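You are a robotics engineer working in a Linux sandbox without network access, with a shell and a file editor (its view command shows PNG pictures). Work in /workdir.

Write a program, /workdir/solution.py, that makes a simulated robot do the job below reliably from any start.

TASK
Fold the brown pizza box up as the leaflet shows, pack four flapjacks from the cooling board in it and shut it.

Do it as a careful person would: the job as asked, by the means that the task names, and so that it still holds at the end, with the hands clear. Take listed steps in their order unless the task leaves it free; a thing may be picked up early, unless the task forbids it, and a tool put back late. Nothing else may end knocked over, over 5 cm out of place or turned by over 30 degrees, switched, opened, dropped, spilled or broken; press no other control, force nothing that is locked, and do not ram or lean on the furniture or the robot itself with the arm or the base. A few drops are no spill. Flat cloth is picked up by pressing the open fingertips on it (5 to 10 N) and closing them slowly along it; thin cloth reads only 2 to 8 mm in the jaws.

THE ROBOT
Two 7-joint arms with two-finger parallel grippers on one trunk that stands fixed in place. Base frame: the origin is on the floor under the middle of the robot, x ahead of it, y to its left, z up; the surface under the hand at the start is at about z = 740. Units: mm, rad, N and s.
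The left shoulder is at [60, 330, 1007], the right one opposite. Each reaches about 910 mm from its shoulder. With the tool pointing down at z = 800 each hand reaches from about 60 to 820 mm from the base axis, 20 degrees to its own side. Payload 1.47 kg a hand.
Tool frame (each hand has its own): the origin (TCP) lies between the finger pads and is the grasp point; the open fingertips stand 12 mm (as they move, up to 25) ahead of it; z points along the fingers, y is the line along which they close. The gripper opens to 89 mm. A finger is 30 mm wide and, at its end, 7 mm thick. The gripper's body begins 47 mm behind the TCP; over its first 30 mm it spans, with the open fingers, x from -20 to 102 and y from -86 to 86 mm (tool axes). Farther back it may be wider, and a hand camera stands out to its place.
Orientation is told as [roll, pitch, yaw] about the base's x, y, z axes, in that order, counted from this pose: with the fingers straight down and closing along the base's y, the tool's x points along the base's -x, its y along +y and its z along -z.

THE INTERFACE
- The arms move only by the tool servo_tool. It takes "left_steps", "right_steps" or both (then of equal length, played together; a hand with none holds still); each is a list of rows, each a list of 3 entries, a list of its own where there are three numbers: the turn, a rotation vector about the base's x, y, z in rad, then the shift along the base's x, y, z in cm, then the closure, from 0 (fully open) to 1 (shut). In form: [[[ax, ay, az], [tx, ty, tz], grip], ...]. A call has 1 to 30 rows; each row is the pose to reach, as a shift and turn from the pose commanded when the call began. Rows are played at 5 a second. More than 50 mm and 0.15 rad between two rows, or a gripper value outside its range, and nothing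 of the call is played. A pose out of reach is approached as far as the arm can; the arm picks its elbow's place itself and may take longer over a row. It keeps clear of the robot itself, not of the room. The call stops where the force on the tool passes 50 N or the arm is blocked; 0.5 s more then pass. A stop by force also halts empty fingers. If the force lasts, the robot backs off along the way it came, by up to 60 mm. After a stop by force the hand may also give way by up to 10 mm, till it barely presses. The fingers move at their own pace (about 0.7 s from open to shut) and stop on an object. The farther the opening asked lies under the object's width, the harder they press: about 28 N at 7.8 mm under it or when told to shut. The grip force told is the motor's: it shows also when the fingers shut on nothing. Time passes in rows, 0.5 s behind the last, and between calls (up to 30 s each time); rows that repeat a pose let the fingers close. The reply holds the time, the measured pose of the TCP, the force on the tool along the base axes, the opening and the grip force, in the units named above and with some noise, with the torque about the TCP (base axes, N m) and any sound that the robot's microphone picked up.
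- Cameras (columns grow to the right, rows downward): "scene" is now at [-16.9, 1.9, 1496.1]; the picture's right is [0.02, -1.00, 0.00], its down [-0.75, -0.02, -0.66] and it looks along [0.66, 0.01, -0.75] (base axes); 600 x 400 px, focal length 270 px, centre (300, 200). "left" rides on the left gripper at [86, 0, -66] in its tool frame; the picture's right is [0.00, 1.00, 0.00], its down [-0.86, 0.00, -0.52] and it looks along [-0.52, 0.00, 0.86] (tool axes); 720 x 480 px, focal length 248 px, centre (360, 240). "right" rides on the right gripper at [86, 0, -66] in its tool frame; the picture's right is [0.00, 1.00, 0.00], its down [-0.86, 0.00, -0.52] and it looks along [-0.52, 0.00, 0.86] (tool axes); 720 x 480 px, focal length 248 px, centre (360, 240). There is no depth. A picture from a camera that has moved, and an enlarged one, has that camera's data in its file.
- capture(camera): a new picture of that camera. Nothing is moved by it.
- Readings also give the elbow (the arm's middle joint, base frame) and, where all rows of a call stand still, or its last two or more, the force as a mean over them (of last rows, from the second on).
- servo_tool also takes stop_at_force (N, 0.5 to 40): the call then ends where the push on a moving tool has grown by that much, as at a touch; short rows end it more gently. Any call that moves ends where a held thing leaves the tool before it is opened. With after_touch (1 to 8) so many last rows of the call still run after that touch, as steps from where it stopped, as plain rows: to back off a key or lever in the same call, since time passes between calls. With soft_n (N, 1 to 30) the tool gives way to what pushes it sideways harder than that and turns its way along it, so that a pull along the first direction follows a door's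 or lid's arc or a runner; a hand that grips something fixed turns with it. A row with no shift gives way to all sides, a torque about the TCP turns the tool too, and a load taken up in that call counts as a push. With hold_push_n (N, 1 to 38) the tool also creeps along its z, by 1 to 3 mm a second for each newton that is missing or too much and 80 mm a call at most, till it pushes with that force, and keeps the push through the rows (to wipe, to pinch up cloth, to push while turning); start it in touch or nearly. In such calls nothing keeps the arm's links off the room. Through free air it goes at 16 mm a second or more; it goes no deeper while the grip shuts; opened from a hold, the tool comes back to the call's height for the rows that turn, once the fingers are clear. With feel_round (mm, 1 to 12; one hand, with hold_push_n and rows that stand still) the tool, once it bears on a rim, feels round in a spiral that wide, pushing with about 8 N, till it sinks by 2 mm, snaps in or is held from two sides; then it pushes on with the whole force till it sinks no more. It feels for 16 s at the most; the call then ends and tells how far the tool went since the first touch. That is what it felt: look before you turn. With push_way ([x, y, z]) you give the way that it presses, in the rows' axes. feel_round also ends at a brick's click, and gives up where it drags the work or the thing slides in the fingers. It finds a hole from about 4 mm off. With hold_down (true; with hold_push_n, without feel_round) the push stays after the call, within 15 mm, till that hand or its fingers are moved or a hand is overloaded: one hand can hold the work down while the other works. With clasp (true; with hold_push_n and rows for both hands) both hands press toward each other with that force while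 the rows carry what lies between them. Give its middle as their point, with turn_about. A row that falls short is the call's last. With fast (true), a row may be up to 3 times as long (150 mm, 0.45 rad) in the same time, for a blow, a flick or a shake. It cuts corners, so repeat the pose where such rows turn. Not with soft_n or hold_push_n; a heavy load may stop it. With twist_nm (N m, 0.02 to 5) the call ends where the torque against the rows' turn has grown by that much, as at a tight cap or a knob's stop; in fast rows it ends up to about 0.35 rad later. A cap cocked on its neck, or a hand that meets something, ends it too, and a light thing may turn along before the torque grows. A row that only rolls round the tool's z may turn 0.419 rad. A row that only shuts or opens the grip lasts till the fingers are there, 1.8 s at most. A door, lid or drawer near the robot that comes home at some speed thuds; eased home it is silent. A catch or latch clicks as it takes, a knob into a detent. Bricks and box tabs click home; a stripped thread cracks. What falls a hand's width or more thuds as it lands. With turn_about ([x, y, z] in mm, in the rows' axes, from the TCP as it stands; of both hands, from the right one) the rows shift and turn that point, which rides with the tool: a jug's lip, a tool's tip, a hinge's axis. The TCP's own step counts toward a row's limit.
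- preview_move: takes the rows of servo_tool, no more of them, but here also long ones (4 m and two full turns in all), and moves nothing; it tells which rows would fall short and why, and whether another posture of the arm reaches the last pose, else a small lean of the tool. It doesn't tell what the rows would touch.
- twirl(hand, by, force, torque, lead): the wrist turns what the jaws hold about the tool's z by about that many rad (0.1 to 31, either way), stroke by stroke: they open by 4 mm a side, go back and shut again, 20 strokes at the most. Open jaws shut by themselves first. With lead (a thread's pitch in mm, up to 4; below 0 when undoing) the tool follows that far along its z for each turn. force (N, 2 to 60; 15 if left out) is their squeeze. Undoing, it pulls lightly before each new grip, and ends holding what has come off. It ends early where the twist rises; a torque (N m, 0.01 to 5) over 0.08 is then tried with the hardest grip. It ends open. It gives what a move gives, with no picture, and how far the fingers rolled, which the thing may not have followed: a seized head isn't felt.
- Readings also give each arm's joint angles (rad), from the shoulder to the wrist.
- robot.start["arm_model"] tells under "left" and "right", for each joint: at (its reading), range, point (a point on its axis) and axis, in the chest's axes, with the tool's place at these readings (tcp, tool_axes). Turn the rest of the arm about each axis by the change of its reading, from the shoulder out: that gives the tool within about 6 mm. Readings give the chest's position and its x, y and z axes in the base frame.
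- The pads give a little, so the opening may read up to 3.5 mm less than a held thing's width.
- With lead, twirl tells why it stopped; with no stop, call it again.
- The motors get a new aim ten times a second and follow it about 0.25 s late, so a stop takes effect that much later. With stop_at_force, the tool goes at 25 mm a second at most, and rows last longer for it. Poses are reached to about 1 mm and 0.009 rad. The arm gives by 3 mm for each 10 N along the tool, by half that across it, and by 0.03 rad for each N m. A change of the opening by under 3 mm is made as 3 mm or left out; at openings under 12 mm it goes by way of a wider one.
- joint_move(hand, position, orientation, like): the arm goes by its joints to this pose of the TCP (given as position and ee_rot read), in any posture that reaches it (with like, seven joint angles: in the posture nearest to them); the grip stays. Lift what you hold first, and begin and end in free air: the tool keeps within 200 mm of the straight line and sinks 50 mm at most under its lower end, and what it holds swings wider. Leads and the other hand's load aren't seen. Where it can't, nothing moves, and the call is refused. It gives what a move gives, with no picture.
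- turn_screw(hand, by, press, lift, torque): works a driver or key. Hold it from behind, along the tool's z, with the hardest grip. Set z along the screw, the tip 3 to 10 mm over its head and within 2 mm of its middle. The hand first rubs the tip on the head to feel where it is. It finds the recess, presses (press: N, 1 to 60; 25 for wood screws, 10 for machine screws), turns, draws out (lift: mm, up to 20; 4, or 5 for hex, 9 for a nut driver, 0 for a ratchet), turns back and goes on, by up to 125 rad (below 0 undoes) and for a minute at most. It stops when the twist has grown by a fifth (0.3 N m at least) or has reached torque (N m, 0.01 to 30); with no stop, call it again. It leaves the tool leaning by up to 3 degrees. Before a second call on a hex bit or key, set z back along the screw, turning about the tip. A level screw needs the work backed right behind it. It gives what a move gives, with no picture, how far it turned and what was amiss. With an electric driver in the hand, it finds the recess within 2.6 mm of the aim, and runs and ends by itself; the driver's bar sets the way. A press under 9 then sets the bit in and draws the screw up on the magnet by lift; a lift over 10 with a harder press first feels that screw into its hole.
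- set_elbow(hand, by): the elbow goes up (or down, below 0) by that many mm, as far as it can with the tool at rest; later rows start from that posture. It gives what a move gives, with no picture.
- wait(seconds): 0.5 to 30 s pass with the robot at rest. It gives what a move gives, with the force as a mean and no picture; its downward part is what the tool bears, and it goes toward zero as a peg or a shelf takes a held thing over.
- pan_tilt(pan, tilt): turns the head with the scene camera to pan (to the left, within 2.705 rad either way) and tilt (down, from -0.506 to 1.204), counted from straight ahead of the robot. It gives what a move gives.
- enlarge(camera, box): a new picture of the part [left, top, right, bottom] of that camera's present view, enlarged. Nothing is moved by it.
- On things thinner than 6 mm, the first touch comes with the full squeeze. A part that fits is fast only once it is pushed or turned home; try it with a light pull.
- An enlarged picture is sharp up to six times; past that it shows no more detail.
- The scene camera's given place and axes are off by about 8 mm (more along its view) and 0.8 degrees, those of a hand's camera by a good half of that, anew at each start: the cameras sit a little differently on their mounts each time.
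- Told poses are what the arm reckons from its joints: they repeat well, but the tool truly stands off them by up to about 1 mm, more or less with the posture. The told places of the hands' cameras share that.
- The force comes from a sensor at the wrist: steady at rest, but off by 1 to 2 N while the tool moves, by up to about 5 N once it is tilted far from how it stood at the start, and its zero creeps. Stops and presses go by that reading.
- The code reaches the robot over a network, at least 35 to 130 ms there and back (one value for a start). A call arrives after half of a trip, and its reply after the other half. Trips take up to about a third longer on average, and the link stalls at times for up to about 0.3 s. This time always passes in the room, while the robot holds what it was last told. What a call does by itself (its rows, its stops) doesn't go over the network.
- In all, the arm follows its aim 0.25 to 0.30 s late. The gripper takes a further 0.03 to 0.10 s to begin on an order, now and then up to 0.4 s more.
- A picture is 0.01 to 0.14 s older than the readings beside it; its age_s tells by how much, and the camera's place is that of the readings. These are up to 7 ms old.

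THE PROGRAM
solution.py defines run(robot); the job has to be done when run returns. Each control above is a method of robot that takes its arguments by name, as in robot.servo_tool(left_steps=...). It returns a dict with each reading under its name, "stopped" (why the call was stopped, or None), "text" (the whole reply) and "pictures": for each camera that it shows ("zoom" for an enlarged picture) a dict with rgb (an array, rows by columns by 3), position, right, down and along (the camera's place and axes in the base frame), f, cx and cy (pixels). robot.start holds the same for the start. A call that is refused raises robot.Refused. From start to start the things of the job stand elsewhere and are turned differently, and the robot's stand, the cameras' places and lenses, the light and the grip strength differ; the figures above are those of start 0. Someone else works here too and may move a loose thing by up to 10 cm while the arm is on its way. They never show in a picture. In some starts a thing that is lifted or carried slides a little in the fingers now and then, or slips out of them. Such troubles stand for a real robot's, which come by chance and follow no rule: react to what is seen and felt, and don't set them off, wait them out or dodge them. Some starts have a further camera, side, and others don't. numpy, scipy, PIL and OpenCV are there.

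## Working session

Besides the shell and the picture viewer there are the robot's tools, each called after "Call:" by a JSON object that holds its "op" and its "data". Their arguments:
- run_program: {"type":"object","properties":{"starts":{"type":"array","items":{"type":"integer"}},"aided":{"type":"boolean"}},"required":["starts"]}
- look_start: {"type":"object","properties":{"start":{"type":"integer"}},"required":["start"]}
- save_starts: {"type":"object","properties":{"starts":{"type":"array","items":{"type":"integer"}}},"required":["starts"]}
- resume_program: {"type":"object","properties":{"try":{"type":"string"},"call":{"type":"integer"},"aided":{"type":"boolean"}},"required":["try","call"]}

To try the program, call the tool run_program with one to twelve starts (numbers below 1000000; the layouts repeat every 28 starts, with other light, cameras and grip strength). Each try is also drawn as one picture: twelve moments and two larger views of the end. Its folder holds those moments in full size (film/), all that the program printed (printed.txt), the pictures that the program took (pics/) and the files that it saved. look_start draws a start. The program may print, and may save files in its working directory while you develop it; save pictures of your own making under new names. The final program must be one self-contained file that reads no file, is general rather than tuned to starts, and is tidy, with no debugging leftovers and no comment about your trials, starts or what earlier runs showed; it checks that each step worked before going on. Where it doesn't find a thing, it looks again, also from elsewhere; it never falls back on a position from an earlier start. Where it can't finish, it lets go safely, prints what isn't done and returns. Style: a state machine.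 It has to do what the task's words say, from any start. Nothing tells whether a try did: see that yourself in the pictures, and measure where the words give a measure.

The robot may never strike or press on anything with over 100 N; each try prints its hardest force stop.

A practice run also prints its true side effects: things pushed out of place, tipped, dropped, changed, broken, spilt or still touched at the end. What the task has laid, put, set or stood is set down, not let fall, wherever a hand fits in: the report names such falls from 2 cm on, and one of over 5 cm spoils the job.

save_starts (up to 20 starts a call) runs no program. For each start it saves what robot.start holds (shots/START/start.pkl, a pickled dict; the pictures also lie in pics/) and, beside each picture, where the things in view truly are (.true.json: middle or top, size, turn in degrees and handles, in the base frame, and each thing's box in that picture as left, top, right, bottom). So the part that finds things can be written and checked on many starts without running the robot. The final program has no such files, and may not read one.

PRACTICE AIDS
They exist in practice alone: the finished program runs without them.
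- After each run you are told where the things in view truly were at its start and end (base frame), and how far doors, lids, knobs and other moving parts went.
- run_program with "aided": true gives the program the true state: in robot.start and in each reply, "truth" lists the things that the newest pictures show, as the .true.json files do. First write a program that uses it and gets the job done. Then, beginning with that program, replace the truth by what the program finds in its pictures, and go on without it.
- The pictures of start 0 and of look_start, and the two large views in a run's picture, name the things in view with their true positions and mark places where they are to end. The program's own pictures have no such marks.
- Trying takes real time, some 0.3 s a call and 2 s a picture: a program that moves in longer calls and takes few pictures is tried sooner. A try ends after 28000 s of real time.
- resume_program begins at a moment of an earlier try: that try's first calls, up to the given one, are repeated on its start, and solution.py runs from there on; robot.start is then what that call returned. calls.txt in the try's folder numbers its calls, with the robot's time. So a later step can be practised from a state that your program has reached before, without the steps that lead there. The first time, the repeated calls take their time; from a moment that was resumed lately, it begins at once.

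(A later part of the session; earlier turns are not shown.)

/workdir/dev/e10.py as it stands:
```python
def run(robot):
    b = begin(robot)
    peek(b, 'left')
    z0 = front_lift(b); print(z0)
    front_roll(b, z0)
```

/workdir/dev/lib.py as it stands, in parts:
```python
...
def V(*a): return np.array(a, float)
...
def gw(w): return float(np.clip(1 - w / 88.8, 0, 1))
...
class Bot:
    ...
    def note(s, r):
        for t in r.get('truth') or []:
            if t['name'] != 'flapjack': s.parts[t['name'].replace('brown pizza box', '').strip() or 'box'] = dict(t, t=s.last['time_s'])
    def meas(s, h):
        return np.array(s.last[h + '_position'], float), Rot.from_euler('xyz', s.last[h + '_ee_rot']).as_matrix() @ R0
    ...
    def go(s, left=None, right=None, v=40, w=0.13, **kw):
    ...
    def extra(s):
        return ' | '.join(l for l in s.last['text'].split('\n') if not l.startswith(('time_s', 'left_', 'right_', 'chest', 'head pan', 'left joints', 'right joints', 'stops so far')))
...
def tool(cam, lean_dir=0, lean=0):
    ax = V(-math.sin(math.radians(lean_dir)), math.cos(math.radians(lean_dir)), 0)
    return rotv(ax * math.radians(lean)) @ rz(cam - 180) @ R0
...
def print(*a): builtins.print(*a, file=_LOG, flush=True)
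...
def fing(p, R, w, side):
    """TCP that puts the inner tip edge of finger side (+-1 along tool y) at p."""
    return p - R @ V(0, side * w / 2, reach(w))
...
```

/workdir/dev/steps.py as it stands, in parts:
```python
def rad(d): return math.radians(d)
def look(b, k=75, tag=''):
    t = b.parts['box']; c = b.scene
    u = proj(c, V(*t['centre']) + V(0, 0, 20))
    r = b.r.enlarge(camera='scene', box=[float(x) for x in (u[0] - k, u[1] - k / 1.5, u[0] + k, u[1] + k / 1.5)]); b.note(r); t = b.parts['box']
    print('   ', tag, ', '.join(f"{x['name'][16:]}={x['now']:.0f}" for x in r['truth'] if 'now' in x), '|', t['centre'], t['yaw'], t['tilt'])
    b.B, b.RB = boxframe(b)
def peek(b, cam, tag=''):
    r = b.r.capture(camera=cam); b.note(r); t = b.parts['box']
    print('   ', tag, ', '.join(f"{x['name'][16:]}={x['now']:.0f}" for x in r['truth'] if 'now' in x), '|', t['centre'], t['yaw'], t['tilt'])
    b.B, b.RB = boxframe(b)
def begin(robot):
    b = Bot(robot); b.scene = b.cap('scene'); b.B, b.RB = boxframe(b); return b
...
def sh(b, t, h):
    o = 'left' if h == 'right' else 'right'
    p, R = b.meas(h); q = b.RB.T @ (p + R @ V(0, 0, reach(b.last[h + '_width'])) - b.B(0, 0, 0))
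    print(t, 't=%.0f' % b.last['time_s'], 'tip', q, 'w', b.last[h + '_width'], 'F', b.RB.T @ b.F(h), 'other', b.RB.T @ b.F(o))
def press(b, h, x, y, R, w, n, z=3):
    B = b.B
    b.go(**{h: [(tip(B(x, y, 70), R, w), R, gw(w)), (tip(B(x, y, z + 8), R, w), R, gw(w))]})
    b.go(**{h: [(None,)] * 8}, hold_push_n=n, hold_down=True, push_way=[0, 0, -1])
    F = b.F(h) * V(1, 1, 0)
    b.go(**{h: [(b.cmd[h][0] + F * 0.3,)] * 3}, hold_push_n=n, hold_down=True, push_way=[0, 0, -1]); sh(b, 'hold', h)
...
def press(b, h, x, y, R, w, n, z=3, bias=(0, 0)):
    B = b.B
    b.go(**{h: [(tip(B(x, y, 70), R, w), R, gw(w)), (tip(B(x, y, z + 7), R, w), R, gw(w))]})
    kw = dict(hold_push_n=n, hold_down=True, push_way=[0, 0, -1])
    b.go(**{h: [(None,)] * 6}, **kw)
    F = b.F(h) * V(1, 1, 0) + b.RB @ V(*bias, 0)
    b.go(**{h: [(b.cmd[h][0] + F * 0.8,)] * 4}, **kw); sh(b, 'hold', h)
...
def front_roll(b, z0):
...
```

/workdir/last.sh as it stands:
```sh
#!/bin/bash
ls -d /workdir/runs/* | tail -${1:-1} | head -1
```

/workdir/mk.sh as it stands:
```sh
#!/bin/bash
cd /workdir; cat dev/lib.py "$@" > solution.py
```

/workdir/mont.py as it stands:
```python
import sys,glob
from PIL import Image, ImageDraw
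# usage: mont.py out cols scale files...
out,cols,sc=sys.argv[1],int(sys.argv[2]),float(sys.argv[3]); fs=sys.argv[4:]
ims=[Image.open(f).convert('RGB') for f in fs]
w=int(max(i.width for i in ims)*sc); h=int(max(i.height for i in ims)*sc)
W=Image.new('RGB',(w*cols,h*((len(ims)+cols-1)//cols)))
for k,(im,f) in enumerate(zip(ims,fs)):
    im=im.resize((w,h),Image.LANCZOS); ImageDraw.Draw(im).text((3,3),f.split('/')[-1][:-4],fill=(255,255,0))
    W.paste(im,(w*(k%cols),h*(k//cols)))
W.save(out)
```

```bash
cd /workdir; cat >> dev/steps.py <<'EOF'
def front_lift(b, force=4.5, top=44):
    B, RB = b.B, b.RB; h = 'left'; W = 88.8; L = 101
    R = RB @ tool(180, -90, 3)
    sd = -np.sign((RB.T @ R)[1, 1]); n = RB @ V(0, -1, 0)
    f = lambda u, z: (fing(B(0, -76.5 - u, z), R, W, sd), R, 0)
    b.go(left=[f(L + 8, 60), f(L + 8, 6)])
    b.go(left=[f(L + 8, -5)], v=2, stop_at_force=3)
    z0 = (b.meas(h)[0] - f(0, 0)[0])[2]; F0 = b.F(h)
    u = L - force * 0.9
    b.go(left=[f(L + 4, z0), f(u, z0), f(u, z0 + 2.5), (None,)], v=4)
    F = (b.F(h) - F0) @ n; sh(b, 'preload u=%.1f F=%.1f' % (u, F), h)
    u -= np.clip((force - F) / 1.1, -3, 3)
    arc = lambda t: f((u - min(1.5, t / 12)) * math.cos(rad(t)) + 1.5 * math.sin(rad(t)), z0 + 1 + u * math.sin(rad(t)))
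    b.go(left=[arc(t) for t in np.linspace(4, top / 2, 5)] + [(None,)], v=8); sh(b, 'half', h); peek(b, h)
    b.go(left=[arc(t) for t in np.linspace(top / 2 + 4, top, 4)] + [(None,)] * 4, v=8); sh(b, 'top', h); peek(b, h)
    b.go(left=[f(L + 5, 55), f(L + 12, 80)], v=12); peek(b, h)
    return z0
EOF
./mk.sh dev/steps.py dev/e10.py
```

```text
(no output)
```

Call:
{"op": "resume_program", "data": {"try": "029_start15", "call": 68, "aided": true}}

```text
start 15: the program ran to its end; ended at 161 s after 21 calls; force stops 0; side effects: bake box is still touched; picture: runs/034_start15/film.png
truly, at the start (base frame, mm): brown pizza box middle [583.0, -182.0, 741.0], turned 177.0 degrees; flapjack middle [599.0, 164.0, 759.0], turned 126.0 degrees; brown pizza box inside top [583.0, -184.0, 743.0], turned 177.0 degrees; flapjack middle [733.0, 242.0, 759.0], turned 123.0 degrees; flapjack middle [545.0, 105.0, 759.0], turned 119.0 degrees; flapjack middle [678.0, 182.0, 759.0], turned 116.0 degrees; cooling board middle [639.0, 174.0, 745.0], turned 120.0 degrees; brown pizza box right side middle [477.0, -177.0, 741.0], turned to -0.0 degrees (shut 90.0, open 0.0); brown pizza box right back ear middle [473.0, -277.0, 741.0], turned to 0.0 degrees (shut 90.0, open 0.0); brown pizza box right front ear middle [483.0, -75.0, 741.0], turned to -0.0 degrees (shut 90.0, open 0.0); brown pizza box back wall middle [578.0, -283.0, 741.0], turned to -0.0 degrees (shut 90.0, open 0.0); brown pizza box inner wall middle [591.0, -28.0, 741.0], turned to 0.0 degrees (shut 90.0, open 0.0); brown pizza box right lid wing middle [478.0, -377.0, 741.0], turned to 0.0 degrees (shut 90.0, open 0.0); brown pizza box front wall middle [588.0, -82.0, 741.0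], turned to -0.0 degrees (shut 90.0, open 0.0); brown pizza box wall top middle [589.0, -54.0, 741.0], turned to -0.0 degrees (shut 90.0, open 0.0); brown pizza box lid middle [573.0, -379.0, 741.0], turned to 0.0 degrees (shut 90.0, open 0.0)
truly, at the end (base frame, mm): brown pizza box middle [584.0, -178.0, 741.0], turned 180.0 degrees; flapjack middle [599.0, 164.0, 759.0], turned 126.0 degrees; brown pizza box inside top [584.0, -180.0, 743.0], turned 180.0 degrees; flapjack middle [733.0, 242.0, 759.0], turned 123.0 degrees; flapjack middle [545.0, 105.0, 759.0], turned 119.0 degrees; flapjack middle [678.0, 182.0, 759.0], turned 116.0 degrees; brown pizza box back wall middle [584.0, -279.0, 741.0], turned to 0.0 degrees (shut 90.0, open 0.0); brown pizza box right back ear middle [526.0, -255.0, 768.0], turned to 81.2 degrees (shut 90.0, open 0.0); brown pizza box left back ear middle [643.0, -256.0, 769.0], turned to 80.9 degrees (shut 90.0, open 0.0); brown pizza box left front ear middle [642.0, -101.0, 770.0], turned to 80.2 degrees (shut 90.0, open 0.0); brown pizza box right front ear middle [529.0, -100.0, 769.0], turned to 80.8 degrees (shut 90.0, open 0.0); brown pizza box front wall middle [585.0, -78.0, 742.0], turned to 0.1 degrees (shut 90.0, open 0.0); brown pizza box right side middle [500.0, -178.0, 765.0], turned to 83.1 degrees (shut 90.0, open 0.0); brown pizza box wall top middle [585.0, -50.0, 742.0], turned to -0.1 degrees (shut 90.0, open 0.0); brown pizza box left side middle [670.0, -179.0, 765.0], turned to 80.7 degrees (shut 90.0, open 0.0); brown pizza box inner wall middle [586.0, -23.0, 742.0], turned to -0.1 degrees (shut 90.0, open 0.0)
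truly, parts that move: brown pizza box right side turns from 90 (shut) to 0 (open) degrees: -0 at the start, -0 to 83.1 on the way, 83.1 at the end; brown pizza box right back ear turns from 90 (shut) to 0 (open) degrees: 0 at the start, 0 to 81.2 on the way, 81.2 at the end; brown pizza box right front ear turns from 90 (shut) to 0 (open) degrees: -0 at the start, -0 to 80.8 on the way, 80.8 at the end; brown pizza box back wall turns from 90 (shut) to 0 (open) degrees: -0 at the start, -0 to -0 on the way, 0 at the end; brown pizza box inner wall turns from 90 (shut) to 0 (open) degrees: 0 at the start, -0.1 to 7.5 on the way, -0.1 at the end; brown pizza box right lid wing turns from 90 (shut) to 0 (open) degrees: 0 at the start, 0 to 0 on the way, 0 at the end; brown pizza box front wall turns from 90 (shut) to 0 (open) degrees: -0 at the start, -0 to 12.7 on the way, 0.1 at the end; brown pizza box wall top turns from 90 (shut) to 0 (open) degrees: -0 at the start, -0.1 to 8.5 on the way, -0.1 at the end
```

```bash
cd /workdir; cat > lg.sh <<'EOF'
#!/bin/bash
d=${1:-$(/workdir/last.sh)}
sed -E "s/[a-z ]+=-?0(, | )//g; s/right /R/g; s/left /L/g" $d/log.txt | grep -v "stops so far" | cut -c1-220
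EOF
./lg.sh
```

```text
Rback ear=81, Lback ear=81, Rside=83, Lside=81, Rfront ear=81, Lfront ear=80,| [584.0, -178.0, 741.0] 179.0 0
preload u=97.0 F=5.7 t=143 tip [  -0.9 -132.5    1.3] w 88.9 F [ 0.6 -5.9 -0.2] other [ 3.1  2.  36.6]
half t=144 tip [  -1.  -124.6   36.7] w 88.9 F [-0.  -3.5  0. ] other [ 3.   2.3 36.9]
     inner wall=8, wall top=8, front wall=13,Rback ear=81, Lback ear=81, Lfront ear=80, Rfront ear=81, Rside=83, Lside=81 | [584.0, -178.0, 741.0] 179.0 0
top t=147 tip [  -1.  -102.5   69.2] w 88.4 F [-0.2 -0.2 -0.2] other [ 2.9  2.1 36.4]
Rback ear=81, Lback ear=81, Lfront ear=80,Rfront ear=81,Rside=83, Lside=81,| [584.0, -178.0, 741.0] 179.0 0
Rback ear=81, Lback ear=81, Rside=83,Lside=81,Lfront ear=80, Rfront ear=81 | [584.0, -178.0, 741.0] 179.0 0
-1.406722688143418
Rback ear=81, Lback ear=81,Rside=83, Lside=81, Lfront ear=80, Rfront ear=81 | [584.0, -178.0, 741.0] 179.0 0
up t=156 tip [ -1.5 -83.6  77.1] w 0.0 F [-0.1 -0.2 -0.2] other [ 2.7  0.6 36.1]
Rback ear=81, Lback ear=81, Lfront ear=80, Rfront ear=81,Rside=83, Lside=81,| [584.0, -178.0, 741.0] 179.0 0
top30 t=158 tip [ -1.3 -68.   74.7] w 0.0 F [-0.1 -0.2 -0.4] other [ 2.9  0.9 36.6]
Rback ear=81, Lback ear=81, Lfront ear=80, Rfront ear=81,Rside=83, Lside=81,| [584.0, -178.0, 741.0] 179.0 0
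top60 t=159 tip [ -1.  -56.1  66.9] w 0.0 F [-0.2 -0.4 -0.2] other [ 2.7  0.8 36.4]
Rback ear=81, Lback ear=81, Lfront ear=80, Rfront ear=81,Rside=83, Lside=81,| [584.0, -178.0, 741.0] 180.0 0
top90 t=161 tip [ -2.2 -48.8  54.6] w 0.0 F [ 0.  -0.3  0.1] other [ 2.9  0.9 36.6]
Rback ear=81, Lback ear=81, Lfront ear=80, Rfront ear=81,Rside=83,Lside=81,| [584.0, -178.0, 741.0] 180.0 0
```

```bash
cd /workdir; cat >> dev/steps.py <<'EOF'
def fine(b, cam, keys):
    r = b.r.capture(camera=cam); b.note(r)
    print('      ', {x['name'][16:]: x['now'] for x in r['truth'] if 'now' in x and x['name'][16:] in keys}, b.parts['box']['centre'], b.parts['box']['yaw'])
def front_lift(b, force=5, top=48):
    B, RB = b.B, b.RB; h = 'left'; W = 88.8; L = 101
    K = ('front wall', 'wall top', 'inner wall')
    sd = -np.sign(tool(180, -90, 3)[1, 1]); n = RB @ V(0, -1, 0)
    def f(u, z, lam=3):
        R = RB @ tool(180, -90, lam); return fing(B(0, -76.5 - u, z), R, W, sd), R, 0
    b.go(left=[f(L + 8, 60), f(L + 8, 6)])
    b.go(left=[f(L + 8, -5)], v=2, stop_at_force=3)
    z0 = (b.meas(h)[0] - f(0, 0)[0])[2]; F0 = b.F(h)
    u = L - force * 0.8
    b.go(left=[f(L + 4, z0), f(u, z0), f(u, z0 + 2.5), (None,)], v=4)
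    F = (b.F(h) - F0) @ n; sh(b, 'preload u=%.1f F=%.1f' % (u, F), h)
    u -= np.clip((force - F) / 1.1, -3, 3)
    arc = lambda t, lam=3, d=0: f((u - d - min(1.5, t / 12)) * math.cos(rad(t)) + 1.5 * math.sin(rad(t)), z0 + 1 + u * math.sin(rad(t)), lam)
    b.go(left=[arc(t) for t in (4, 8, 12, 15)] + [(None,)] * 3, v=8); sh(b, 'first', h); fine(b, h, K)
    b.go(left=[arc(t) for t in (11, 7, 4)] + [arc(3, d=-2), arc(2, d=-4), f(L + 3, z0 + 4), f(L + 3, z0 + 1), (None,)], v=8); sh(b, 'set', h); fine(b, h, K)
    b.go(left=[f(u, z0 + 1), (None,)], v=4); sh(b, 'pre2', h); fine(b, h, K)
    b.go(left=[arc(t, 3 + t, t / 10) for t in np.linspace(4, top / 2, 5)] + [(None,)], v=12); sh(b, 'half', h); fine(b, h, K)
    b.go(left=[arc(t, 3 + top / 2, t / 10) for t in np.linspace(top / 2 + 4, top, 4)] + [(None,)] * 4, v=8); sh(b, 'top', h); fine(b, h, K)
    b.go(left=[f(L + 5, 55, 20), f(L + 12, 80, 20)], v=12); fine(b, h, K)
    return z0
EOF
cat > dev/e10.py <<'EOF'
def run(robot):
    b = begin(robot)
    peek(b, 'left')
    z0 = front_lift(b); print(z0)
    if b.parts['front wall']['now'] > 10: front_roll(b, z0)
EOF
./mk.sh dev/steps.py dev/e10.py
```

```text
(no output)
```

Call:
{"op": "resume_program", "data": {"try": "029_start15", "call": 68, "aided": true}}

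```text
start 15: the program ran to its end; ended at 166 s after 27 calls; force stops 0; side effects: bake box is still touched; bake box inner is still touched; picture: runs/035_start15/film.png
truly, at the start (base frame, mm): brown pizza box middle [583.0, -182.0, 741.0], turned 177.0 degrees; flapjack middle [599.0, 164.0, 759.0], turned 126.0 degrees; brown pizza box inside top [583.0, -184.0, 743.0], turned 177.0 degrees; flapjack middle [733.0, 242.0, 759.0], turned 123.0 degrees; flapjack middle [545.0, 105.0, 759.0], turned 119.0 degrees; flapjack middle [678.0, 182.0, 759.0], turned 116.0 degrees; cooling board middle [639.0, 174.0, 745.0], turned 120.0 degrees; brown pizza box right side middle [477.0, -177.0, 741.0], turned to -0.0 degrees (shut 90.0, open 0.0); brown pizza box right back ear middle [473.0, -277.0, 741.0], turned to 0.0 degrees (shut 90.0, open 0.0); brown pizza box right front ear middle [483.0, -75.0, 741.0], turned to -0.0 degrees (shut 90.0, open 0.0); brown pizza box back wall middle [578.0, -283.0, 741.0], turned to -0.0 degrees (shut 90.0, open 0.0); brown pizza box inner wall middle [591.0, -28.0, 741.0], turned to 0.0 degrees (shut 90.0, open 0.0); brown pizza box right lid wing middle [478.0, -377.0, 741.0], turned to 0.0 degrees (shut 90.0, open 0.0); brown pizza box front wall middle [588.0, -82.0, 741.0], turned to -0.0 degrees (shut 90.0, open 0.0); brown pizza box wall top middle [589.0, -54.0, 741.0], turned to -0.0 degrees (shut 90.0, open 0.0); brown pizza box lid middle [573.0, -379.0, 741.0], turned to 0.0 degrees (shut 90.0, open 0.0)
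truly, at the end (base frame, mm): brown pizza box middle [587.0, -183.0, 741.0], turned 178.0 degrees; flapjack middle [599.0, 164.0, 759.0], turned 126.0 degrees; brown pizza box inside top [587.0, -185.0, 743.0], turned 178.0 degrees; flapjack middle [733.0, 242.0, 759.0], turned 123.0 degrees; flapjack middle [545.0, 105.0, 759.0], turned 119.0 degrees; flapjack middle [678.0, 182.0, 759.0], turned 116.0 degrees; brown pizza box wall top middle [590.0, -112.0, 792.0], turned to 44.8 degrees (shut 90.0, open 0.0); brown pizza box inner wall middle [589.0, -136.0, 803.0], turned to 19.9 degrees (shut 90.0, open 0.0); brown pizza box front wall middle [590.0, -108.0, 766.0], turned to 92.8 degrees (shut 90.0, open 0.0); brown pizza box back wall middle [583.0, -284.0, 742.0], turned to 0.0 degrees (shut 90.0, open 0.0); brown pizza box right back ear middle [525.0, -259.0, 770.0], turned to 81.1 degrees (shut 90.0, open 0.0); brown pizza box left back ear middle [644.0, -263.0, 770.0], turned to 80.8 degrees (shut 90.0, open 0.0); brown pizza box right front ear middle [532.0, -117.0, 770.0], turned to 107.3 degrees (shut 90.0, open 0.0); brown pizza box left front ear middle [648.0, -120.0, 771.0], turned to 104.0 degrees (shut 90.0, open 0.0); brown pizza box right side middle [502.0, -180.0, 765.0], turned to 80.6 degrees (shut 90.0, open 0.0); brown pizza box left side middle [673.0, -187.0, 765.0], turned to 78.8 degrees (shut 90.0, open 0.0)
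truly, parts that move: brown pizza box right side turns from 90 (shut) to 0 (open) degrees: -0 at the start, -0 to 83.1 on the way, 80.6 at the end; brown pizza box right back ear turns from 90 (shut) to 0 (open) degrees: 0 at the start, 0 to 81.2 on the way, 81.1 at the end; brown pizza box right front ear turns from 90 (shut) to 0 (open) degrees: -0 at the start, -0 to 107.3 on the way, 107.3 at the end; brown pizza box back wall turns from 90 (shut) to 0 (open) degrees: -0 at the start, -0 to -0 on the way, 0 at the end; brown pizza box inner wall turns from 90 (shut) to 0 (open) degrees: 0 at the start, -0.6 to 19.9 on the way, 19.9 at the end; brown pizza box right lid wing turns from 90 (shut) to 0 (open) degrees: 0 at the start, 0 to 0 on the way, 0 at the end; brown pizza box front wall turns from 90 (shut) to 0 (open) degrees: -0 at the start, -0 to 92.8 on the way, 92.8 at the end; brown pizza box wall top turns from 90 (shut) to 0 (open) degrees: -0 at the start, -0.6 to 44.8 on the way, 44.8 at the end
```

```bash
cd /workdir; ./lg.sh
```

```text
Rback ear=81, Lback ear=81, Rside=83, Lside=81, Rfront ear=81, Lfront ear=80,| [584.0, -178.0, 741.0] 179.0 0
preload u=97.0 F=4.8 t=142 tip [  -0.6 -132.5    1.5] w 88.9 F [ 1.5 -4.8 -0.1] other [ 2.8  2.  36.5]
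first t=144 tip [  -0.9 -128.5   24.9] w 88.9 F [ 2.1 -6.5  0.1] other [ 3.   2.3 36.5]
       {'wall top': 7.1, 'inner wall': 6.5, 'front wall': 7.3} [584.0, -178.0, 741.0] 179.0
set t=146 tip [  -0.7 -136.2    1.3] w 88.4 F [-0.   0.1  0.4] other [ 2.8  1.5 36.5]
       {'wall top': 1.3, 'inner wall': 1.4, 'front wall': 0.9} [584.0, -179.0, 741.0] 179.0
pre2 t=148 tip [  -0.6 -132.3    0.8] w 88.9 F [ 1.8 -4.7  1.2] other [ 2.6  1.5 36.7]
       {'wall top': 1.2, 'inner wall': 1.2, 'front wall': 0.6} [584.0, -179.0, 741.0] 179.0
half t=150 tip [  -1.5 -124.7   58.2] w 88.9 F [-0.  -3.5 -0.3] other [ 2.6  1.9 36.7]
       {'inner wall': 9.7, 'wall top': 10.9, 'front wall': 15.4} [584.0, -179.0, 741.0] 179.0
top t=153 tip [ -0.7 -99.2  91.3] w 88.9 F [-1.3 -1.7 -0.7] other [ 2.3  1.5 36.6]
       {'inner wall': 8.6, 'wall top': 9.7, 'front wall': 41.2} [584.0, -179.0, 741.0] 179.0
       {'inner wall': 0.5, 'wall top': 0.3, 'front wall': 15.8} [584.0, -179.0, 741.0] 179.0
-1.506722688143327
     inner wall=-1,Rback ear=81, Lback ear=81, wall top=-1, Rside=83, Lside=81, front wall=16, Lfront ear=80, Rfront ear=81 | [587.0, -182.0, 741.0] 178.0 0
up t=161 tip [  3.5 -88.3  77.6] w 0.0 F [ 0.2 -1.7  1.4] other [ 1.6  5.7 34.7]
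     inner wall=16, wall top=17,Rback ear=81, Lback ear=81, front wall=71, Rfront ear=85, Rside=81, Lfront ear=85, Lside=79 | [587.0, -184.0, 741.0] 178.0 0
top30 t=163 tip [  3.4 -74.7  74.5] w 0.0 F [ 0.6 -1.7  1.4] other [ 1.7  5.8 34.8]
     inner wall=14, wall top=15,front wall=85, Rback ear=81, Lback ear=81, Rfront ear=88, Lfront ear=88, Rside=81, Lside=79 | [587.0, -184.0, 741.0] 178.0 0
top60 t=164 tip [  3.1 -62.5  69.5] w 0.0 F [ 1.1 -2.5  4.5] other [ 1.7  5.6 35. ]
     inner wall=18, wall top=20, front wall=92,Rback ear=81, Lback ear=81, Rfront ear=99, Lfront ear=97, Rside=81, Lside=79 | [587.0, -183.0, 741.0] 178.0 0
top90 t=166 tip [  3.  -52.6  61.9] w 0.0 F [ 0.8 -0.5  8.9] other [ 1.5  5.8 34.5]
     wall top=45, inner wall=20, front wall=93,Rback ear=81, Lback ear=81, Rfront ear=107, Lfront ear=104, Rside=81, Lside=79 | [587.0, -183.0, 741.0] 178.0 0
```

```bash
cd /workdir; d=$(./last.sh)/pics; python3 mont.py pics/m.png 3 0.8 $(ls $d/*zoom.png) $(ls $d/*left.png | tail -1);  sed -n 68,100p $(./last.sh)/calls.txt | tr '\n' ';'
```

```text
68 137.0 s servo_tool;69 137.0 s capture;70 137.1 s capture;71 138.7 s servo_tool;72 140.7 s servo_tool;73 142.2 s servo_tool;74 144.2 s servo_tool;75 144.3 s capture;76 146.5 s servo_tool;77 146.5 s capture;78 147.7 s servo_tool;79 147.8 s capture;80 149.7 s servo_tool;81 149.8 s capture;82 152.6 s servo_tool;83 152.6 s capture;84 155.4 s servo_tool;85 155.4 s capture;86 157.8 s servo_tool;87 157.9 s enlarge;88 161.3 s servo_tool;89 161.3 s enlarge;90 162.9 s servo_tool;91 162.9 s enlarge;92 164.5 s servo_tool;93 164.6 s enlarge;94 166.2 s servo_tool;95 166.2 s enlarge;
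```

View /workdir/pics/m.png

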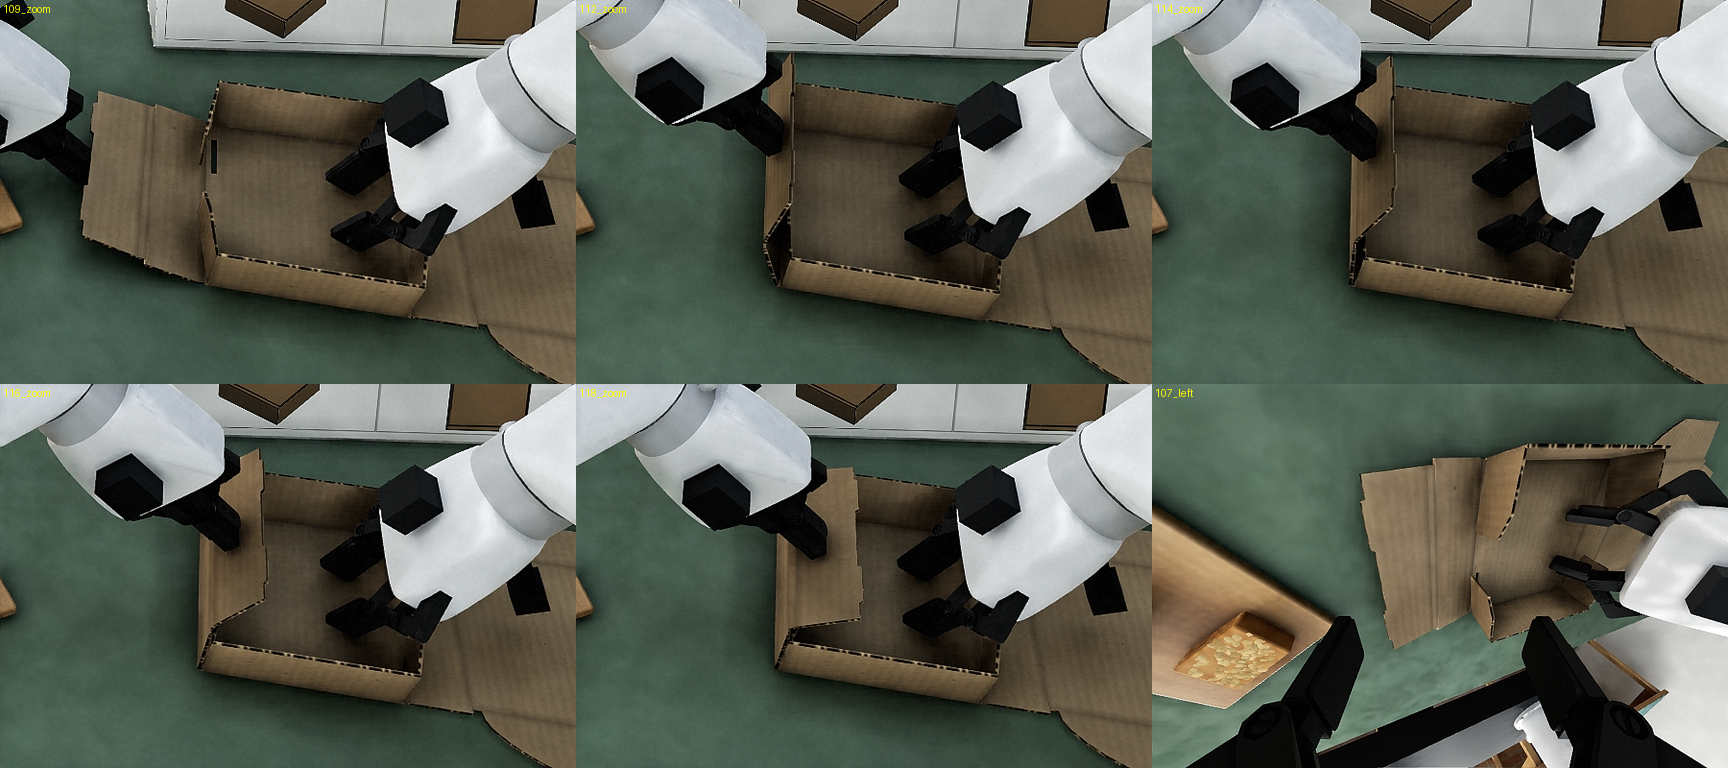

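```bash
cd /workdir; cat >> dev/steps.py <<'EOF'
def front_lift(b, force=5, top=70):
    B, RB = b.B, b.RB; h = 'left'; W = 88.8; L = 101
    K = ('front wall', 'wall top', 'inner wall')
    sd = -np.sign(tool(180, -90, 3)[1, 1]); n = RB @ V(0, -1, 0)
    def f(u, z, lam=3):
        R = RB @ tool(180, -90, lam); return fing(B(0, -76.5 - u, z), R, W, sd), R, 0
    b.go(left=[f(L + 8, 60), f(L + 8, 6)])
    b.go(left=[f(L + 8, -5)], v=2, stop_at_force=3)
    z0 = (b.meas(h)[0] - f(0, 0)[0])[2]; F0 = b.F(h)
    u = L - force * 0.8
    b.go(left=[f(L + 4, z0), f(u, z0), f(u, z0 + 2.5), (None,)], v=4)
    F = (b.F(h) - F0) @ n; sh(b, 'preload u=%.1f F=%.1f' % (u, F), h)
    u -= np.clip((force - F) / 1.1, -3, 3)
    arc = lambda t, lam=3, d=0: f((u - d - min(1.5, t / 12)) * math.cos(rad(t)) + 1.5 * math.sin(rad(t)), z0 + 1 + u * math.sin(rad(t)), lam)
    b.go(left=[arc(t) for t in (4, 8, 12, 15, 15, 11, 7, 4)] + [arc(3, d=-2), arc(2, d=-4), f(L + 3, z0 + 4), f(L + 3, z0 + 1), f(u, z0 + 1)], v=8); sh(b, 'set', h); fine(b, h, K)
    b.go(left=[arc(t, 3 + min(t, 27), t / 6) for t in np.linspace(4, top, 14)] + [(None,)] * 6, v=14); sh(b, 'top', h); fine(b, h, K)
    b.go(left=[f(85, 75, 30), f(L + 12, 70, 30)], v=20); fine(b, h, K)
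    return z0
def front_roll(b, z0):
    B, RB = b.B, b.RB; h = 'left'
    sd = np.sign(tool(180, -90, 3)[1, 1])
    off = np.zeros(3)
    def g(P, lam, w):
        R = RB @ tool(180, -90, lam); return fing(B(0, P[0], z0 + P[1]), R, w, sd) + off, R, gw(w)
    def arc(t, r=85):
        t = rad(t); return V(-76.5 - r * math.cos(t) - 7 * math.sin(t), 1.5 + r * math.sin(t) - 7 * math.cos(t))
    b.go(left=[g((-185, 110), 30, 0), g((-195, 60), 45, 0), g((-185, 22), 50, 0), g(arc(20), 50, 0)]); look(b)
    b.go(left=[g(arc(t, np.interp(t, [50, 80], [85, 78])), 50, 0) for t in np.linspace(30, 90, 7)], v=14); sh(b, 'up', h); look(b)
    def roll(al):
        t = rad(al); d = V(math.cos(t), math.sin(t)); n = V(-d[1], d[0])
        if al >= 0: P = V(-76.5, 49.6) + 30 * d + 1.5 * n
        else: P = V(-69.6, 49.6) + np.interp(al, [-60, 0], [36, 23]) * d + 1.5 * n
        A = V(np.interp(al, [-40, 0], [-78.5, -82]), np.interp(al, [-70, 20], [14, 35])); e = P - A
        lam = min(50, math.degrees(math.atan2(e[1], e[0]))); w = np.linalg.norm(e)
        return g(P + n * max(0, 7 * math.sin(rad(al - lam))), lam, w)
    for als in ((90, 75, 60, 45), (30, 15, 0), (-10, -20), (-30, -40), (-50, -60), (-70, -80)):
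        b.go(left=[roll(a) for a in als] + [(None,)], v=6, w=0.08); sh(b, als[-1], h); look(b)
        if b.F(h)[2] > 30: return
        off[:] = roll(als[-1])[0] - b.meas(h)[0]; off *= 0.7; print('off', RB.T @ off)
    b.go(left=[g((-73, 14), 0, 0)] * 6, v=5); sh(b, 'shut', h); print(b.extra()); look(b)
    off *= 0
    b.go(left=[g((-73, 6), 0, 0)] * 3, v=2); sh(b, 'down', h); print(b.extra()); look(b)
    b.go(left=[(None, None, gw(30))] * 3 + [g((-58, 10), 0, 30), g((-58, 90), 0, 30)], v=25); sh(b, 'off', h); look(b)
EOF
./mk.sh dev/steps.py dev/e10.py
```

```text
(no output)
```

Call:
{"op": "resume_program", "data": {"try": "029_start15", "call": 68, "aided": true}}

```text
start 15: the program ran to its end; ended at 169 s after 23 calls; force stops 0; side effects: bake box is still touched; bake box front is still touched; bake box inner is still touched; picture: runs/036_start15/film.png
truly, at the start (base frame, mm): brown pizza box middle [583.0, -182.0, 741.0], turned 177.0 degrees; flapjack middle [599.0, 164.0, 759.0], turned 126.0 degrees; brown pizza box inside top [583.0, -184.0, 743.0], turned 177.0 degrees; flapjack middle [733.0, 242.0, 759.0], turned 123.0 degrees; flapjack middle [545.0, 105.0, 759.0], turned 119.0 degrees; flapjack middle [678.0, 182.0, 759.0], turned 116.0 degrees; cooling board middle [639.0, 174.0, 745.0], turned 120.0 degrees; brown pizza box right side middle [477.0, -177.0, 741.0], turned to -0.0 degrees (shut 90.0, open 0.0); brown pizza box right back ear middle [473.0, -277.0, 741.0], turned to 0.0 degrees (shut 90.0, open 0.0); brown pizza box right front ear middle [483.0, -75.0, 741.0], turned to -0.0 degrees (shut 90.0, open 0.0); brown pizza box back wall middle [578.0, -283.0, 741.0], turned to -0.0 degrees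 (shut 90.0, open 0.0); brown pizza box inner wall middle [591.0, -28.0, 741.0], turned to 0.0 degrees (shut 90.0, open 0.0); brown pizza box right lid wing middle [478.0, -377.0, 741.0], turned to 0.0 degrees (shut 90.0, open 0.0); brown pizza box front wall middle [588.0, -82.0, 741.0], turned to -0.0 degrees (shut 90.0, open 0.0); brown pizza box wall top middle [589.0, -54.0, 741.0], turned to -0.0 degrees (shut 90.0, open 0.0); brown pizza box lid middle [573.0, -379.0, 741.0], turned to 0.0 degrees (shut 90.0, open 0.0)
truly, at the end (base frame, mm): brown pizza box middle [585.0, -178.0, 741.0], turned 179.0 degrees; flapjack middle [599.0, 164.0, 759.0], turned 126.0 degrees; brown pizza box inside top [585.0, -180.0, 743.0], turned 179.0 degrees; flapjack middle [733.0, 242.0, 759.0], turned 123.0 degrees; flapjack middle [545.0, 105.0, 759.0], turned 119.0 degrees; flapjack middle [678.0, 182.0, 759.0], turned 116.0 degrees; brown pizza box wall top middle [585.0, -107.0, 792.0], turned to 49.8 degrees (shut 90.0, open 0.0); brown pizza box inner wall middle [585.0, -133.0, 793.0], turned to 38.8 degrees (shut 90.0, open 0.0); brown pizza box front wall middle [585.0, -103.0, 766.0], turned to 92.9 degrees (shut 90.0, open 0.0); brown pizza box back wall middle [584.0, -279.0, 741.0], turned to 0.0 degrees (shut 90.0, open 0.0); brown pizza box right back ear middle [526.0, -255.0, 769.0], turned to 81.2 degrees (shut 90.0, open 0.0); brown pizza box left back ear middle [642.0, -256.0, 769.0], turned to 80.9 degrees (shut 90.0, open 0.0); brown pizza box left front ear middle [644.0, -119.0, 769.0], turned to 116.1 degrees (shut 90.0, open 0.0); brown pizza box right front ear middle [526.0, -118.0, 769.0], turned to 117.3 degrees (shut 90.0, open 0.0); brown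 pizza box right side middle [500.0, -178.0, 765.0], turned to 82.4 degrees (shut 90.0, open 0.0); brown pizza box left side middle [669.0, -179.0, 765.0], turned to 82.5 degrees (shut 90.0, open 0.0)
truly, parts that move: brown pizza box right side turns from 90 (shut) to 0 (open) degrees: -0 at the start, -0 to 83.1 on the way, 82.4 at the end; brown pizza box right back ear turns from 90 (shut) to 0 (open) degrees: 0 at the start, 0 to 81.2 on the way, 81.2 at the end; brown pizza box right front ear turns from 90 (shut) to 0 (open) degrees: -0 at the start, -0 to 117.9 on the way, 117.3 at the end; brown pizza box back wall turns from 90 (shut) to 0 (open) degrees: -0 at the start, -0 to -0 on the way, 0 at the end; brown pizza box inner wall turns from 90 (shut) to 0 (open) degrees: 0 at the start, 0 to 38.8 on the way, 38.8 at the end; brown pizza box right lid wing turns from 90 (shut) to 0 (open) degrees: 0 at the start, 0 to 0 on the way, 0 at the end; brown pizza box front wall turns from 90 (shut) to 0 (open) degrees: -0 at the start, -0 to 94.3 on the way, 92.9 at the end; brown pizza box wall top turns from 90 (shut) to 0 (open) degrees: -0 at the start, -0 to 61.5 on the way, 49.8 at the end
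```

```bash
cd /workdir; ./lg.sh
```

```text
Rback ear=81, Lback ear=81, Rside=83, Lside=81, Rfront ear=81, Lfront ear=80,| [584.0, -178.0, 741.0] 179.0 0
preload u=97.0 F=6.1 t=142 tip [   0.2 -132.5    1. ] w 88.9 F [ 2.1 -6.1 -0.1] other [ 3.   1.9 36.6]
set t=146 tip [   0.7 -132.4    0.7] w 88.9 F [ 1.8 -4.6  0.9] other [ 3.   2.2 36.5]
       {'wall top': 1.2, 'inner wall': 1.3, 'front wall': 0.6} [584.0, -178.0, 741.0] 179.0
top t=151 tip [ -0.2 -68.6 113.9] w 88.9 F [ 0.5 -1.8  0.1] other [ 2.4  2.  36.6]
       {'inner wall': 7.0, 'wall top': 7.7, 'front wall': 64.9} [584.0, -179.0, 741.0] 179.0
       {'inner wall': 1.0, 'wall top': 0.9, 'front wall': 31.8} [584.0, -178.0, 741.0] 179.0
-1.3067226881433953
     inner wall=1, wall top=1,Rback ear=81, Lback ear=81, front wall=32, Rside=81, Lside=79, Lfront ear=80, Rfront ear=81 | [584.0, -178.0, 741.0] 179.0 0
up t=160 tip [ -0.8 -83.5  77.8] w 0.0 F [ 0.7 -1.9 -0.5] other [ 3.   2.2 36.6]
     inner wall=5, wall top=6,Rback ear=81, Lback ear=81, front wall=84, Lfront ear=88, Rfront ear=88, Rside=80, Lside=78 | [584.0, -178.0, 741.0] 179.0 0
45 t=162 tip [ -0.4 -71.   55.1] w 45.1 F [ 1.4 -3.9  2.6] other [ 2.9  1.8 36.5]
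     wall top=22, inner wall=12, front wall=94,Rback ear=81, Lback ear=81, Lfront ear=110, Rfront ear=118, Rside=79, Lside=78 | [585.0, -178.0, 741.0] 179.0 0
off [ 0.2  0.2 -1.1]
0 t=165 tip [  0.1 -62.6  45.9] w 41.1 F [ 1.9 -3.2 10. ] other [ 2.5  1.9 36.2]
     wall top=60, inner wall=13, front wall=94,Rback ear=81, Lback ear=81, Lfront ear=116, Rfront ear=117, Rside=80, Lside=80 | [585.0, -178.0, 741.0] 179.0 0
off [ 0.8 -0.8 -5.2]
-20 t=167 tip [  0.1 -57.1  45.7] w 42.5 F [ 1.6 -1.2 21.5] other [ 2.5  1.7 35.8]
     wall top=62, inner wall=17, front wall=93,Rback ear=81, Lback ear=81, Lfront ear=117, Rfront ear=118, Rside=81, Lside=81 | [585.0, -178.0, 741.0] 179.0 0
off [  1.   -3.4 -12.6]
-40 t=169 tip [  0.  -55.4  43.4] w 44.9 F [ 7.9 -3.9 37.6] other [ 1.9  1.8 35.3]
     wall top=50, inner wall=39, front wall=93,Rback ear=81, Lback ear=81, Lfront ear=116, Rfront ear=117, Rside=82, Lside=82 | [585.0, -178.0, 741.0] 179.0 0
```

```bash
cd /workdir; cat >> dev/steps.py <<'EOF'
def lift2(b, h, f, n, L, force, first, top, K=()):
    """f(u, z, lean): pose of the pad's lower edge at u from the crease."""
    b.go(**{h: [f(L + 8, 65), f(L + 8, 6)]})
    b.go(**{h: [f(L + 8, -5)]}, v=2, stop_at_force=3)
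    z0 = (b.meas(h)[0] - f(0, 0)[0])[2]; F0 = b.F(h)
    u = L - force * 0.8
    b.go(**{h: [f(L + 4, z0), f(u, z0), f(u, z0 + 2), (None,)]}, v=4)
    F = (b.F(h) - F0) @ n; sh(b, 'preload u=%.1f F=%.1f' % (u, F), h)
    u -= np.clip((force - F) / 1.1, -3, 4)
    arc = lambda t, lam=3, d=0: f((u - d) * math.cos(rad(t)) + 1.5 * math.sin(rad(t)), z0 + 1 + u * math.sin(rad(t)), lam)
    b.go(**{h: [arc(t * first) for t in (0.1, 0.4, 0.7, 1, 1, 1)]}, v=8); sh(b, 'first', h); fine(b, h, K)
    b.go(**{h: [arc(t * first) for t in (0.7, 0.45)] + [f(u + 2, z0 + 5), f((u + L) / 2 + 2, z0 + 4), f(L + 3, z0 + 4), f(L + 3, z0 + 1), f(u + 2, z0 + 1)]}, v=8); sh(b, 'set', h); fine(b, h, K)
    b.go(**{h: [arc(t, 3 + min(t, 20), -2) for t in np.linspace(5, top, 10)] + [(None,)]}, v=14); sh(b, 'top', h); fine(b, h, K)
    return z0
def side(b, s, peak=170):
    B, RB = b.B, b.RB; W = 88.8
    sd = s * np.sign(tool(90, 90 - 90 * s, 3)[0, 1]); n = RB @ V(s, 0, 0)
    def f(u, z, lam=3):
        R = RB @ tool(90, 90 - 90 * s, lam); return fing(B(s * (81.5 + u), 35, z), R, W, sd), R, 0
    nm = 'right ' if s > 0 else 'left '; K = (nm + 'side', nm + 'front ear', nm + 'back ear')
    z0 = lift2(b, 'right', f, n, 48.5, 8, 14, 50, K)
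    peek(b, 'right'); B, RB = b.B, b.RB
    def arc(th, r=39):
        t = rad(th); return f(r * math.cos(t) + 1.5 * math.sin(t), z0 + 1.5 + r * math.sin(t) - 1.5 * math.cos(t))
    P = [f(14, z0 + 33, 10), f(1.5, z0 + 37)] + [arc(t) for t in (105, 120, 135, 150)]
    b.go(right=P + [P[-1]], v=8); sh(b, 'over', 'right'); fine(b, 'right', K)
    for t in (160, peak):
        b.go(right=[arc(t)] * 3, v=6); sh(b, 'over%d' % t, 'right'); fine(b, 'right', K)
    b.go(right=[(None,)] * 20); fine(b, 'right', K)
    b.go(right=[arc(145), arc(120, 42), arc(95, 45), arc(80, 45), f(10, 75)], v=15); fine(b, 'right', K)
EOF
cat > dev/e11.py <<'EOF'
def run(robot):
    b = begin(robot)
    Rl = b.RB @ tool(-90, -90, 20)
    press(b, 'left', 0, -50, Rl, 50, 36)
    peek(b, 'right')
    side(b, 1)
    side(b, -1, 176)
    look(b)
EOF
./mk.sh dev/steps.py dev/e11.py
```

```text
(no output)
```

Call:
{"op": "resume_program", "data": {"try": "016_start15", "call": 3, "aided": true}}

```text
start 15: the program ran to its end; ended at 72 s after 46 calls; force stops 0; side effects: bake box is still touched; picture: runs/037_start15/film.png
truly, at the start (base frame, mm): brown pizza box middle [583.0, -182.0, 741.0], turned 177.0 degrees; flapjack middle [599.0, 164.0, 759.0], turned 126.0 degrees; brown pizza box inside top [583.0, -184.0, 743.0], turned 177.0 degrees; flapjack middle [733.0, 242.0, 759.0], turned 123.0 degrees; flapjack middle [545.0, 105.0, 759.0], turned 119.0 degrees; flapjack middle [678.0, 182.0, 759.0], turned 116.0 degrees; cooling board middle [639.0, 174.0, 745.0], turned 120.0 degrees; brown pizza box right side middle [477.0, -177.0, 741.0], turned to -0.0 degrees (shut 90.0, open 0.0); brown pizza box right back ear middle [473.0, -277.0, 741.0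], turned to 0.0 degrees (shut 90.0, open 0.0); brown pizza box right front ear middle [483.0, -75.0, 741.0], turned to -0.0 degrees (shut 90.0, open 0.0); brown pizza box back wall middle [578.0, -283.0, 741.0], turned to -0.0 degrees (shut 90.0, open 0.0); brown pizza box inner wall middle [591.0, -28.0, 741.0], turned to 0.0 degrees (shut 90.0, open 0.0); brown pizza box right lid wing middle [478.0, -377.0, 741.0], turned to 0.0 degrees (shut 90.0, open 0.0); brown pizza box front wall middle [588.0, -82.0, 741.0], turned to -0.0 degrees (shut 90.0, open 0.0); brown pizza box wall top middle [589.0, -54.0, 741.0], turned to -0.0 degrees (shut 90.0, open 0.0); brown pizza box lid middle [573.0, -379.0, 741.0], turned to 0.0 degrees (shut 90.0, open 0.0)
truly, at the end (base frame, mm): brown pizza box middle [584.0, -184.0, 741.0], turned 177.0 degrees; flapjack middle [599.0, 164.0, 759.0], turned 126.0 degrees; brown pizza box inside top [584.0, -186.0, 743.0], turned 177.0 degrees; flapjack middle [733.0, 242.0, 759.0], turned 123.0 degrees; flapjack middle [545.0, 105.0, 759.0], turned 119.0 degrees; flapjack middle [678.0, 182.0, 759.0], turned 116.0 degrees; brown pizza box front wall middle [590.0, -83.0, 742.0], turned to 0.0 degrees (shut 90.0, open 0.0); brown pizza box wall top middle [591.0, -56.0, 742.0], turned to -0.0 degrees (shut 90.0, open 0.0); brown pizza box inner wall middle [593.0, -29.0, 742.0], turned to -0.0 degrees (shut 90.0, open 0.0); brown pizza box left side middle [690.0, -190.0, 742.0], turned to 0.5 degrees (shut 90.0, open 0.0); brown pizza box right front ear middle [485.0, -76.0, 742.0], turned to 0.0 degrees (shut 90.0, open 0.0); brown pizza box left front ear middle [695.0, -88.0, 742.0], turned to 0.0 degrees (shut 90.0, open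 0.0); brown pizza box back wall middle [578.0, -285.0, 741.0], turned to -0.0 degrees (shut 90.0, open 0.0); brown pizza box right side middle [479.0, -178.0, 741.0], turned to 0.0 degrees (shut 90.0, open 0.0); brown pizza box left back ear middle [684.0, -290.0, 742.0], turned to -0.0 degrees (shut 90.0, open 0.0); brown pizza box right back ear middle [473.0, -278.0, 742.0], turned to 0.0 degrees (shut 90.0, open 0.0)
truly, parts that move: brown pizza box right side turns from 90 (shut) to 0 (open) degrees: -0 at the start, -0 to 11 on the way, 0 at the end; brown pizza box right back ear turns from 90 (shut) to 0 (open) degrees: 0 at the start, 0 to 0 on the way, 0 at the end; brown pizza box right front ear turns from 90 (shut) to 0 (open) degrees: -0 at the start, -0 to -0 on the way, 0 at the end; brown pizza box back wall turns from 90 (shut) to 0 (open) degrees: -0 at the start, -0 to -0 on the way, -0 at the end; brown pizza box inner wall turns from 90 (shut) to 0 (open) degrees: 0 at the start, 0 to 0 on the way, -0 at the end; brown pizza box right lid wing turns from 90 (shut) to 0 (open) degrees: 0 at the start, 0 to 0 on the way, 0 at the end; brown pizza box front wall turns from 90 (shut) to 0 (open) degrees: -0 at the start, -0 to -0 on the way, 0 at the end; brown pizza box wall top turns from 90 (shut) to 0 (open) degrees: -0 at the start, -0 to -0 on the way, -0 at the end
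```

```bash
cd /workdir; ./lg.sh
```

```text
hold t=18 tip [ -0.4 -48.5   6.1] w 52.8 F [ 4.4 -1.9 35.6] other [0.3 0.1 0. ]
| [584.0, -184.0, 741.0] 177.0 0
preload u=42.1 F=9.3 t=24 tip [84.9 34.4  1.7] w 88.9 F [ 8.7 -0.1  0.8] other [ 4.  -1.5 35.3]
first t=26 tip [83.6 34.5 11.1] w 88.9 F [ 6.4 -0.8 -1.9] other [ 4.  -1.5 35.3]
       {'Rside': 11.0, 'Rback ear': 0.0, 'Rfront ear': 0.0} [584.0, -184.0, 741.0] 177.0
set t=28 tip [85.  35.8  2.2] w 88.9 F [5.2 0.7 0. ] other [ 4.  -1.4 35.3]
       {'Rside': 0.3, 'Rback ear': 0.0, 'Rfront ear': 0.0} [585.0, -184.0, 741.0] 177.0
top t=30 tip [70.6 35.2 51. ] w 88.9 F [-0.1 -0.3 -0.3] other [ 4.5 -1.8 36.2]
       {'Rside': -0.0, 'Rback ear': 0.0, 'Rfront ear': 0.0} [585.0, -184.0, 741.0] 177.0
| [585.0, -184.0, 741.0] 177.0 0
over t=34 tip [ 3.3 35.4 24. ] w 88.9 F [ 0.2 -0.1 -0.1] other [ 4.3 -1.7 35.8]
       {'Rside': 0.0, 'Rfront ear': 0.0, 'Rback ear': 0.0} [585.0, -184.0, 741.0] 177.0
over160 t=36 tip [ 0.6 35.4 17.9] w 88.9 F [0.1 0.2 0.1] other [ 4.1 -1.2 35.5]
       {'Rside': 0.0, 'Rfront ear': 0.0, 'Rback ear': 0.0} [585.0, -184.0, 741.0] 177.0
over170 t=37 tip [-1.  35.6 12.3] w 88.9 F [ 0.2 -0.1  0.2] other [ 3.8 -1.3 35.3]
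       {'Rside': 0.0, 'Rfront ear': 0.0, 'Rback ear': 0.0} [585.0, -184.0, 741.0] 177.0
       {'Rside': 0.0, 'Rfront ear': 0.0, 'Rback ear': 0.0} [585.0, -184.0, 741.0] 177.0
       {'Rside': 0.0, 'Rfront ear': 0.0, 'Rback ear': 0.0} [585.0, -184.0, 741.0] 177.0
preload u=42.1 F=8.4 t=51 tip [-82.7  36.7   4.4] w 89.1 F [-7.7  0.1 -0.2] other [ 2.8  0.1 34.7]
first t=52 tip [-81.   37.   12.6] w 89.1 F [-7.8  0.1 -1.9] other [ 3.  -0.1 34.7]
       {'Lside': 12.9, 'Lback ear': 0.0, 'Lfront ear': 0.0} [584.0, -184.0, 741.0] 177.0
set t=55 tip [-82.5  35.8   2.4] w 88.9 F [-2.6 -0.6 -0.2] other [ 3.3  0.1 34.4]
       {'Lside': 1.6, 'Lback ear': 0.0, 'Lfront ear': 0.0} [584.0, -184.0, 741.0] 177.0
top t=57 tip [-70.   35.4  50.1] w 88.9 F [0.3 0.4 0.1] other [ 3.9 -0.4 34.9]
       {'Lside': 0.5, 'Lback ear': 0.0, 'Lfront ear': 0.0} [584.0, -184.0, 741.0] 177.0
| [584.0, -184.0, 741.0] 177.0 0
over t=61 tip [-3.5 35.5 23. ] w 88.9 F [ 0.4  0.2 -0.1] other [ 3.9 -0.1 34.7]
       {'Lside': 0.5, 'Lfront ear': 0.0, 'Lback ear': 0.0} [584.0, -184.0, 741.0] 177.0
over160 t=63 tip [-0.8 35.5 17.3] w 88.9 F [0.3 0.5 0.1] other [ 3.9 -0.1 34.9]
       {'Lside': 0.5, 'Lfront ear': 0.0, 'Lback ear': 0.0} [584.0, -184.0, 741.0] 177.0
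over176 t=64 tip [ 2.2 35.8  7.3] w 88.9 F [ 0.3  0.  -0.3] other [ 3.5 -0.3 34.8]
       {'Lside': 0.5, 'Lfront ear': 0.0, 'Lback ear': 0.0} [584.0, -184.0, 741.0] 177.0
       {'Lside': 0.5, 'Lfront ear': 0.0, 'Lback ear': -0.0} [584.0, -184.0, 741.0] 177.0
       {'Lside': 0.5, 'Lfront ear': 0.0, 'Lback ear': -0.0} [584.0, -184.0, 741.0] 177.0
| [584.0, -184.0, 741.0] 177.0 0
```

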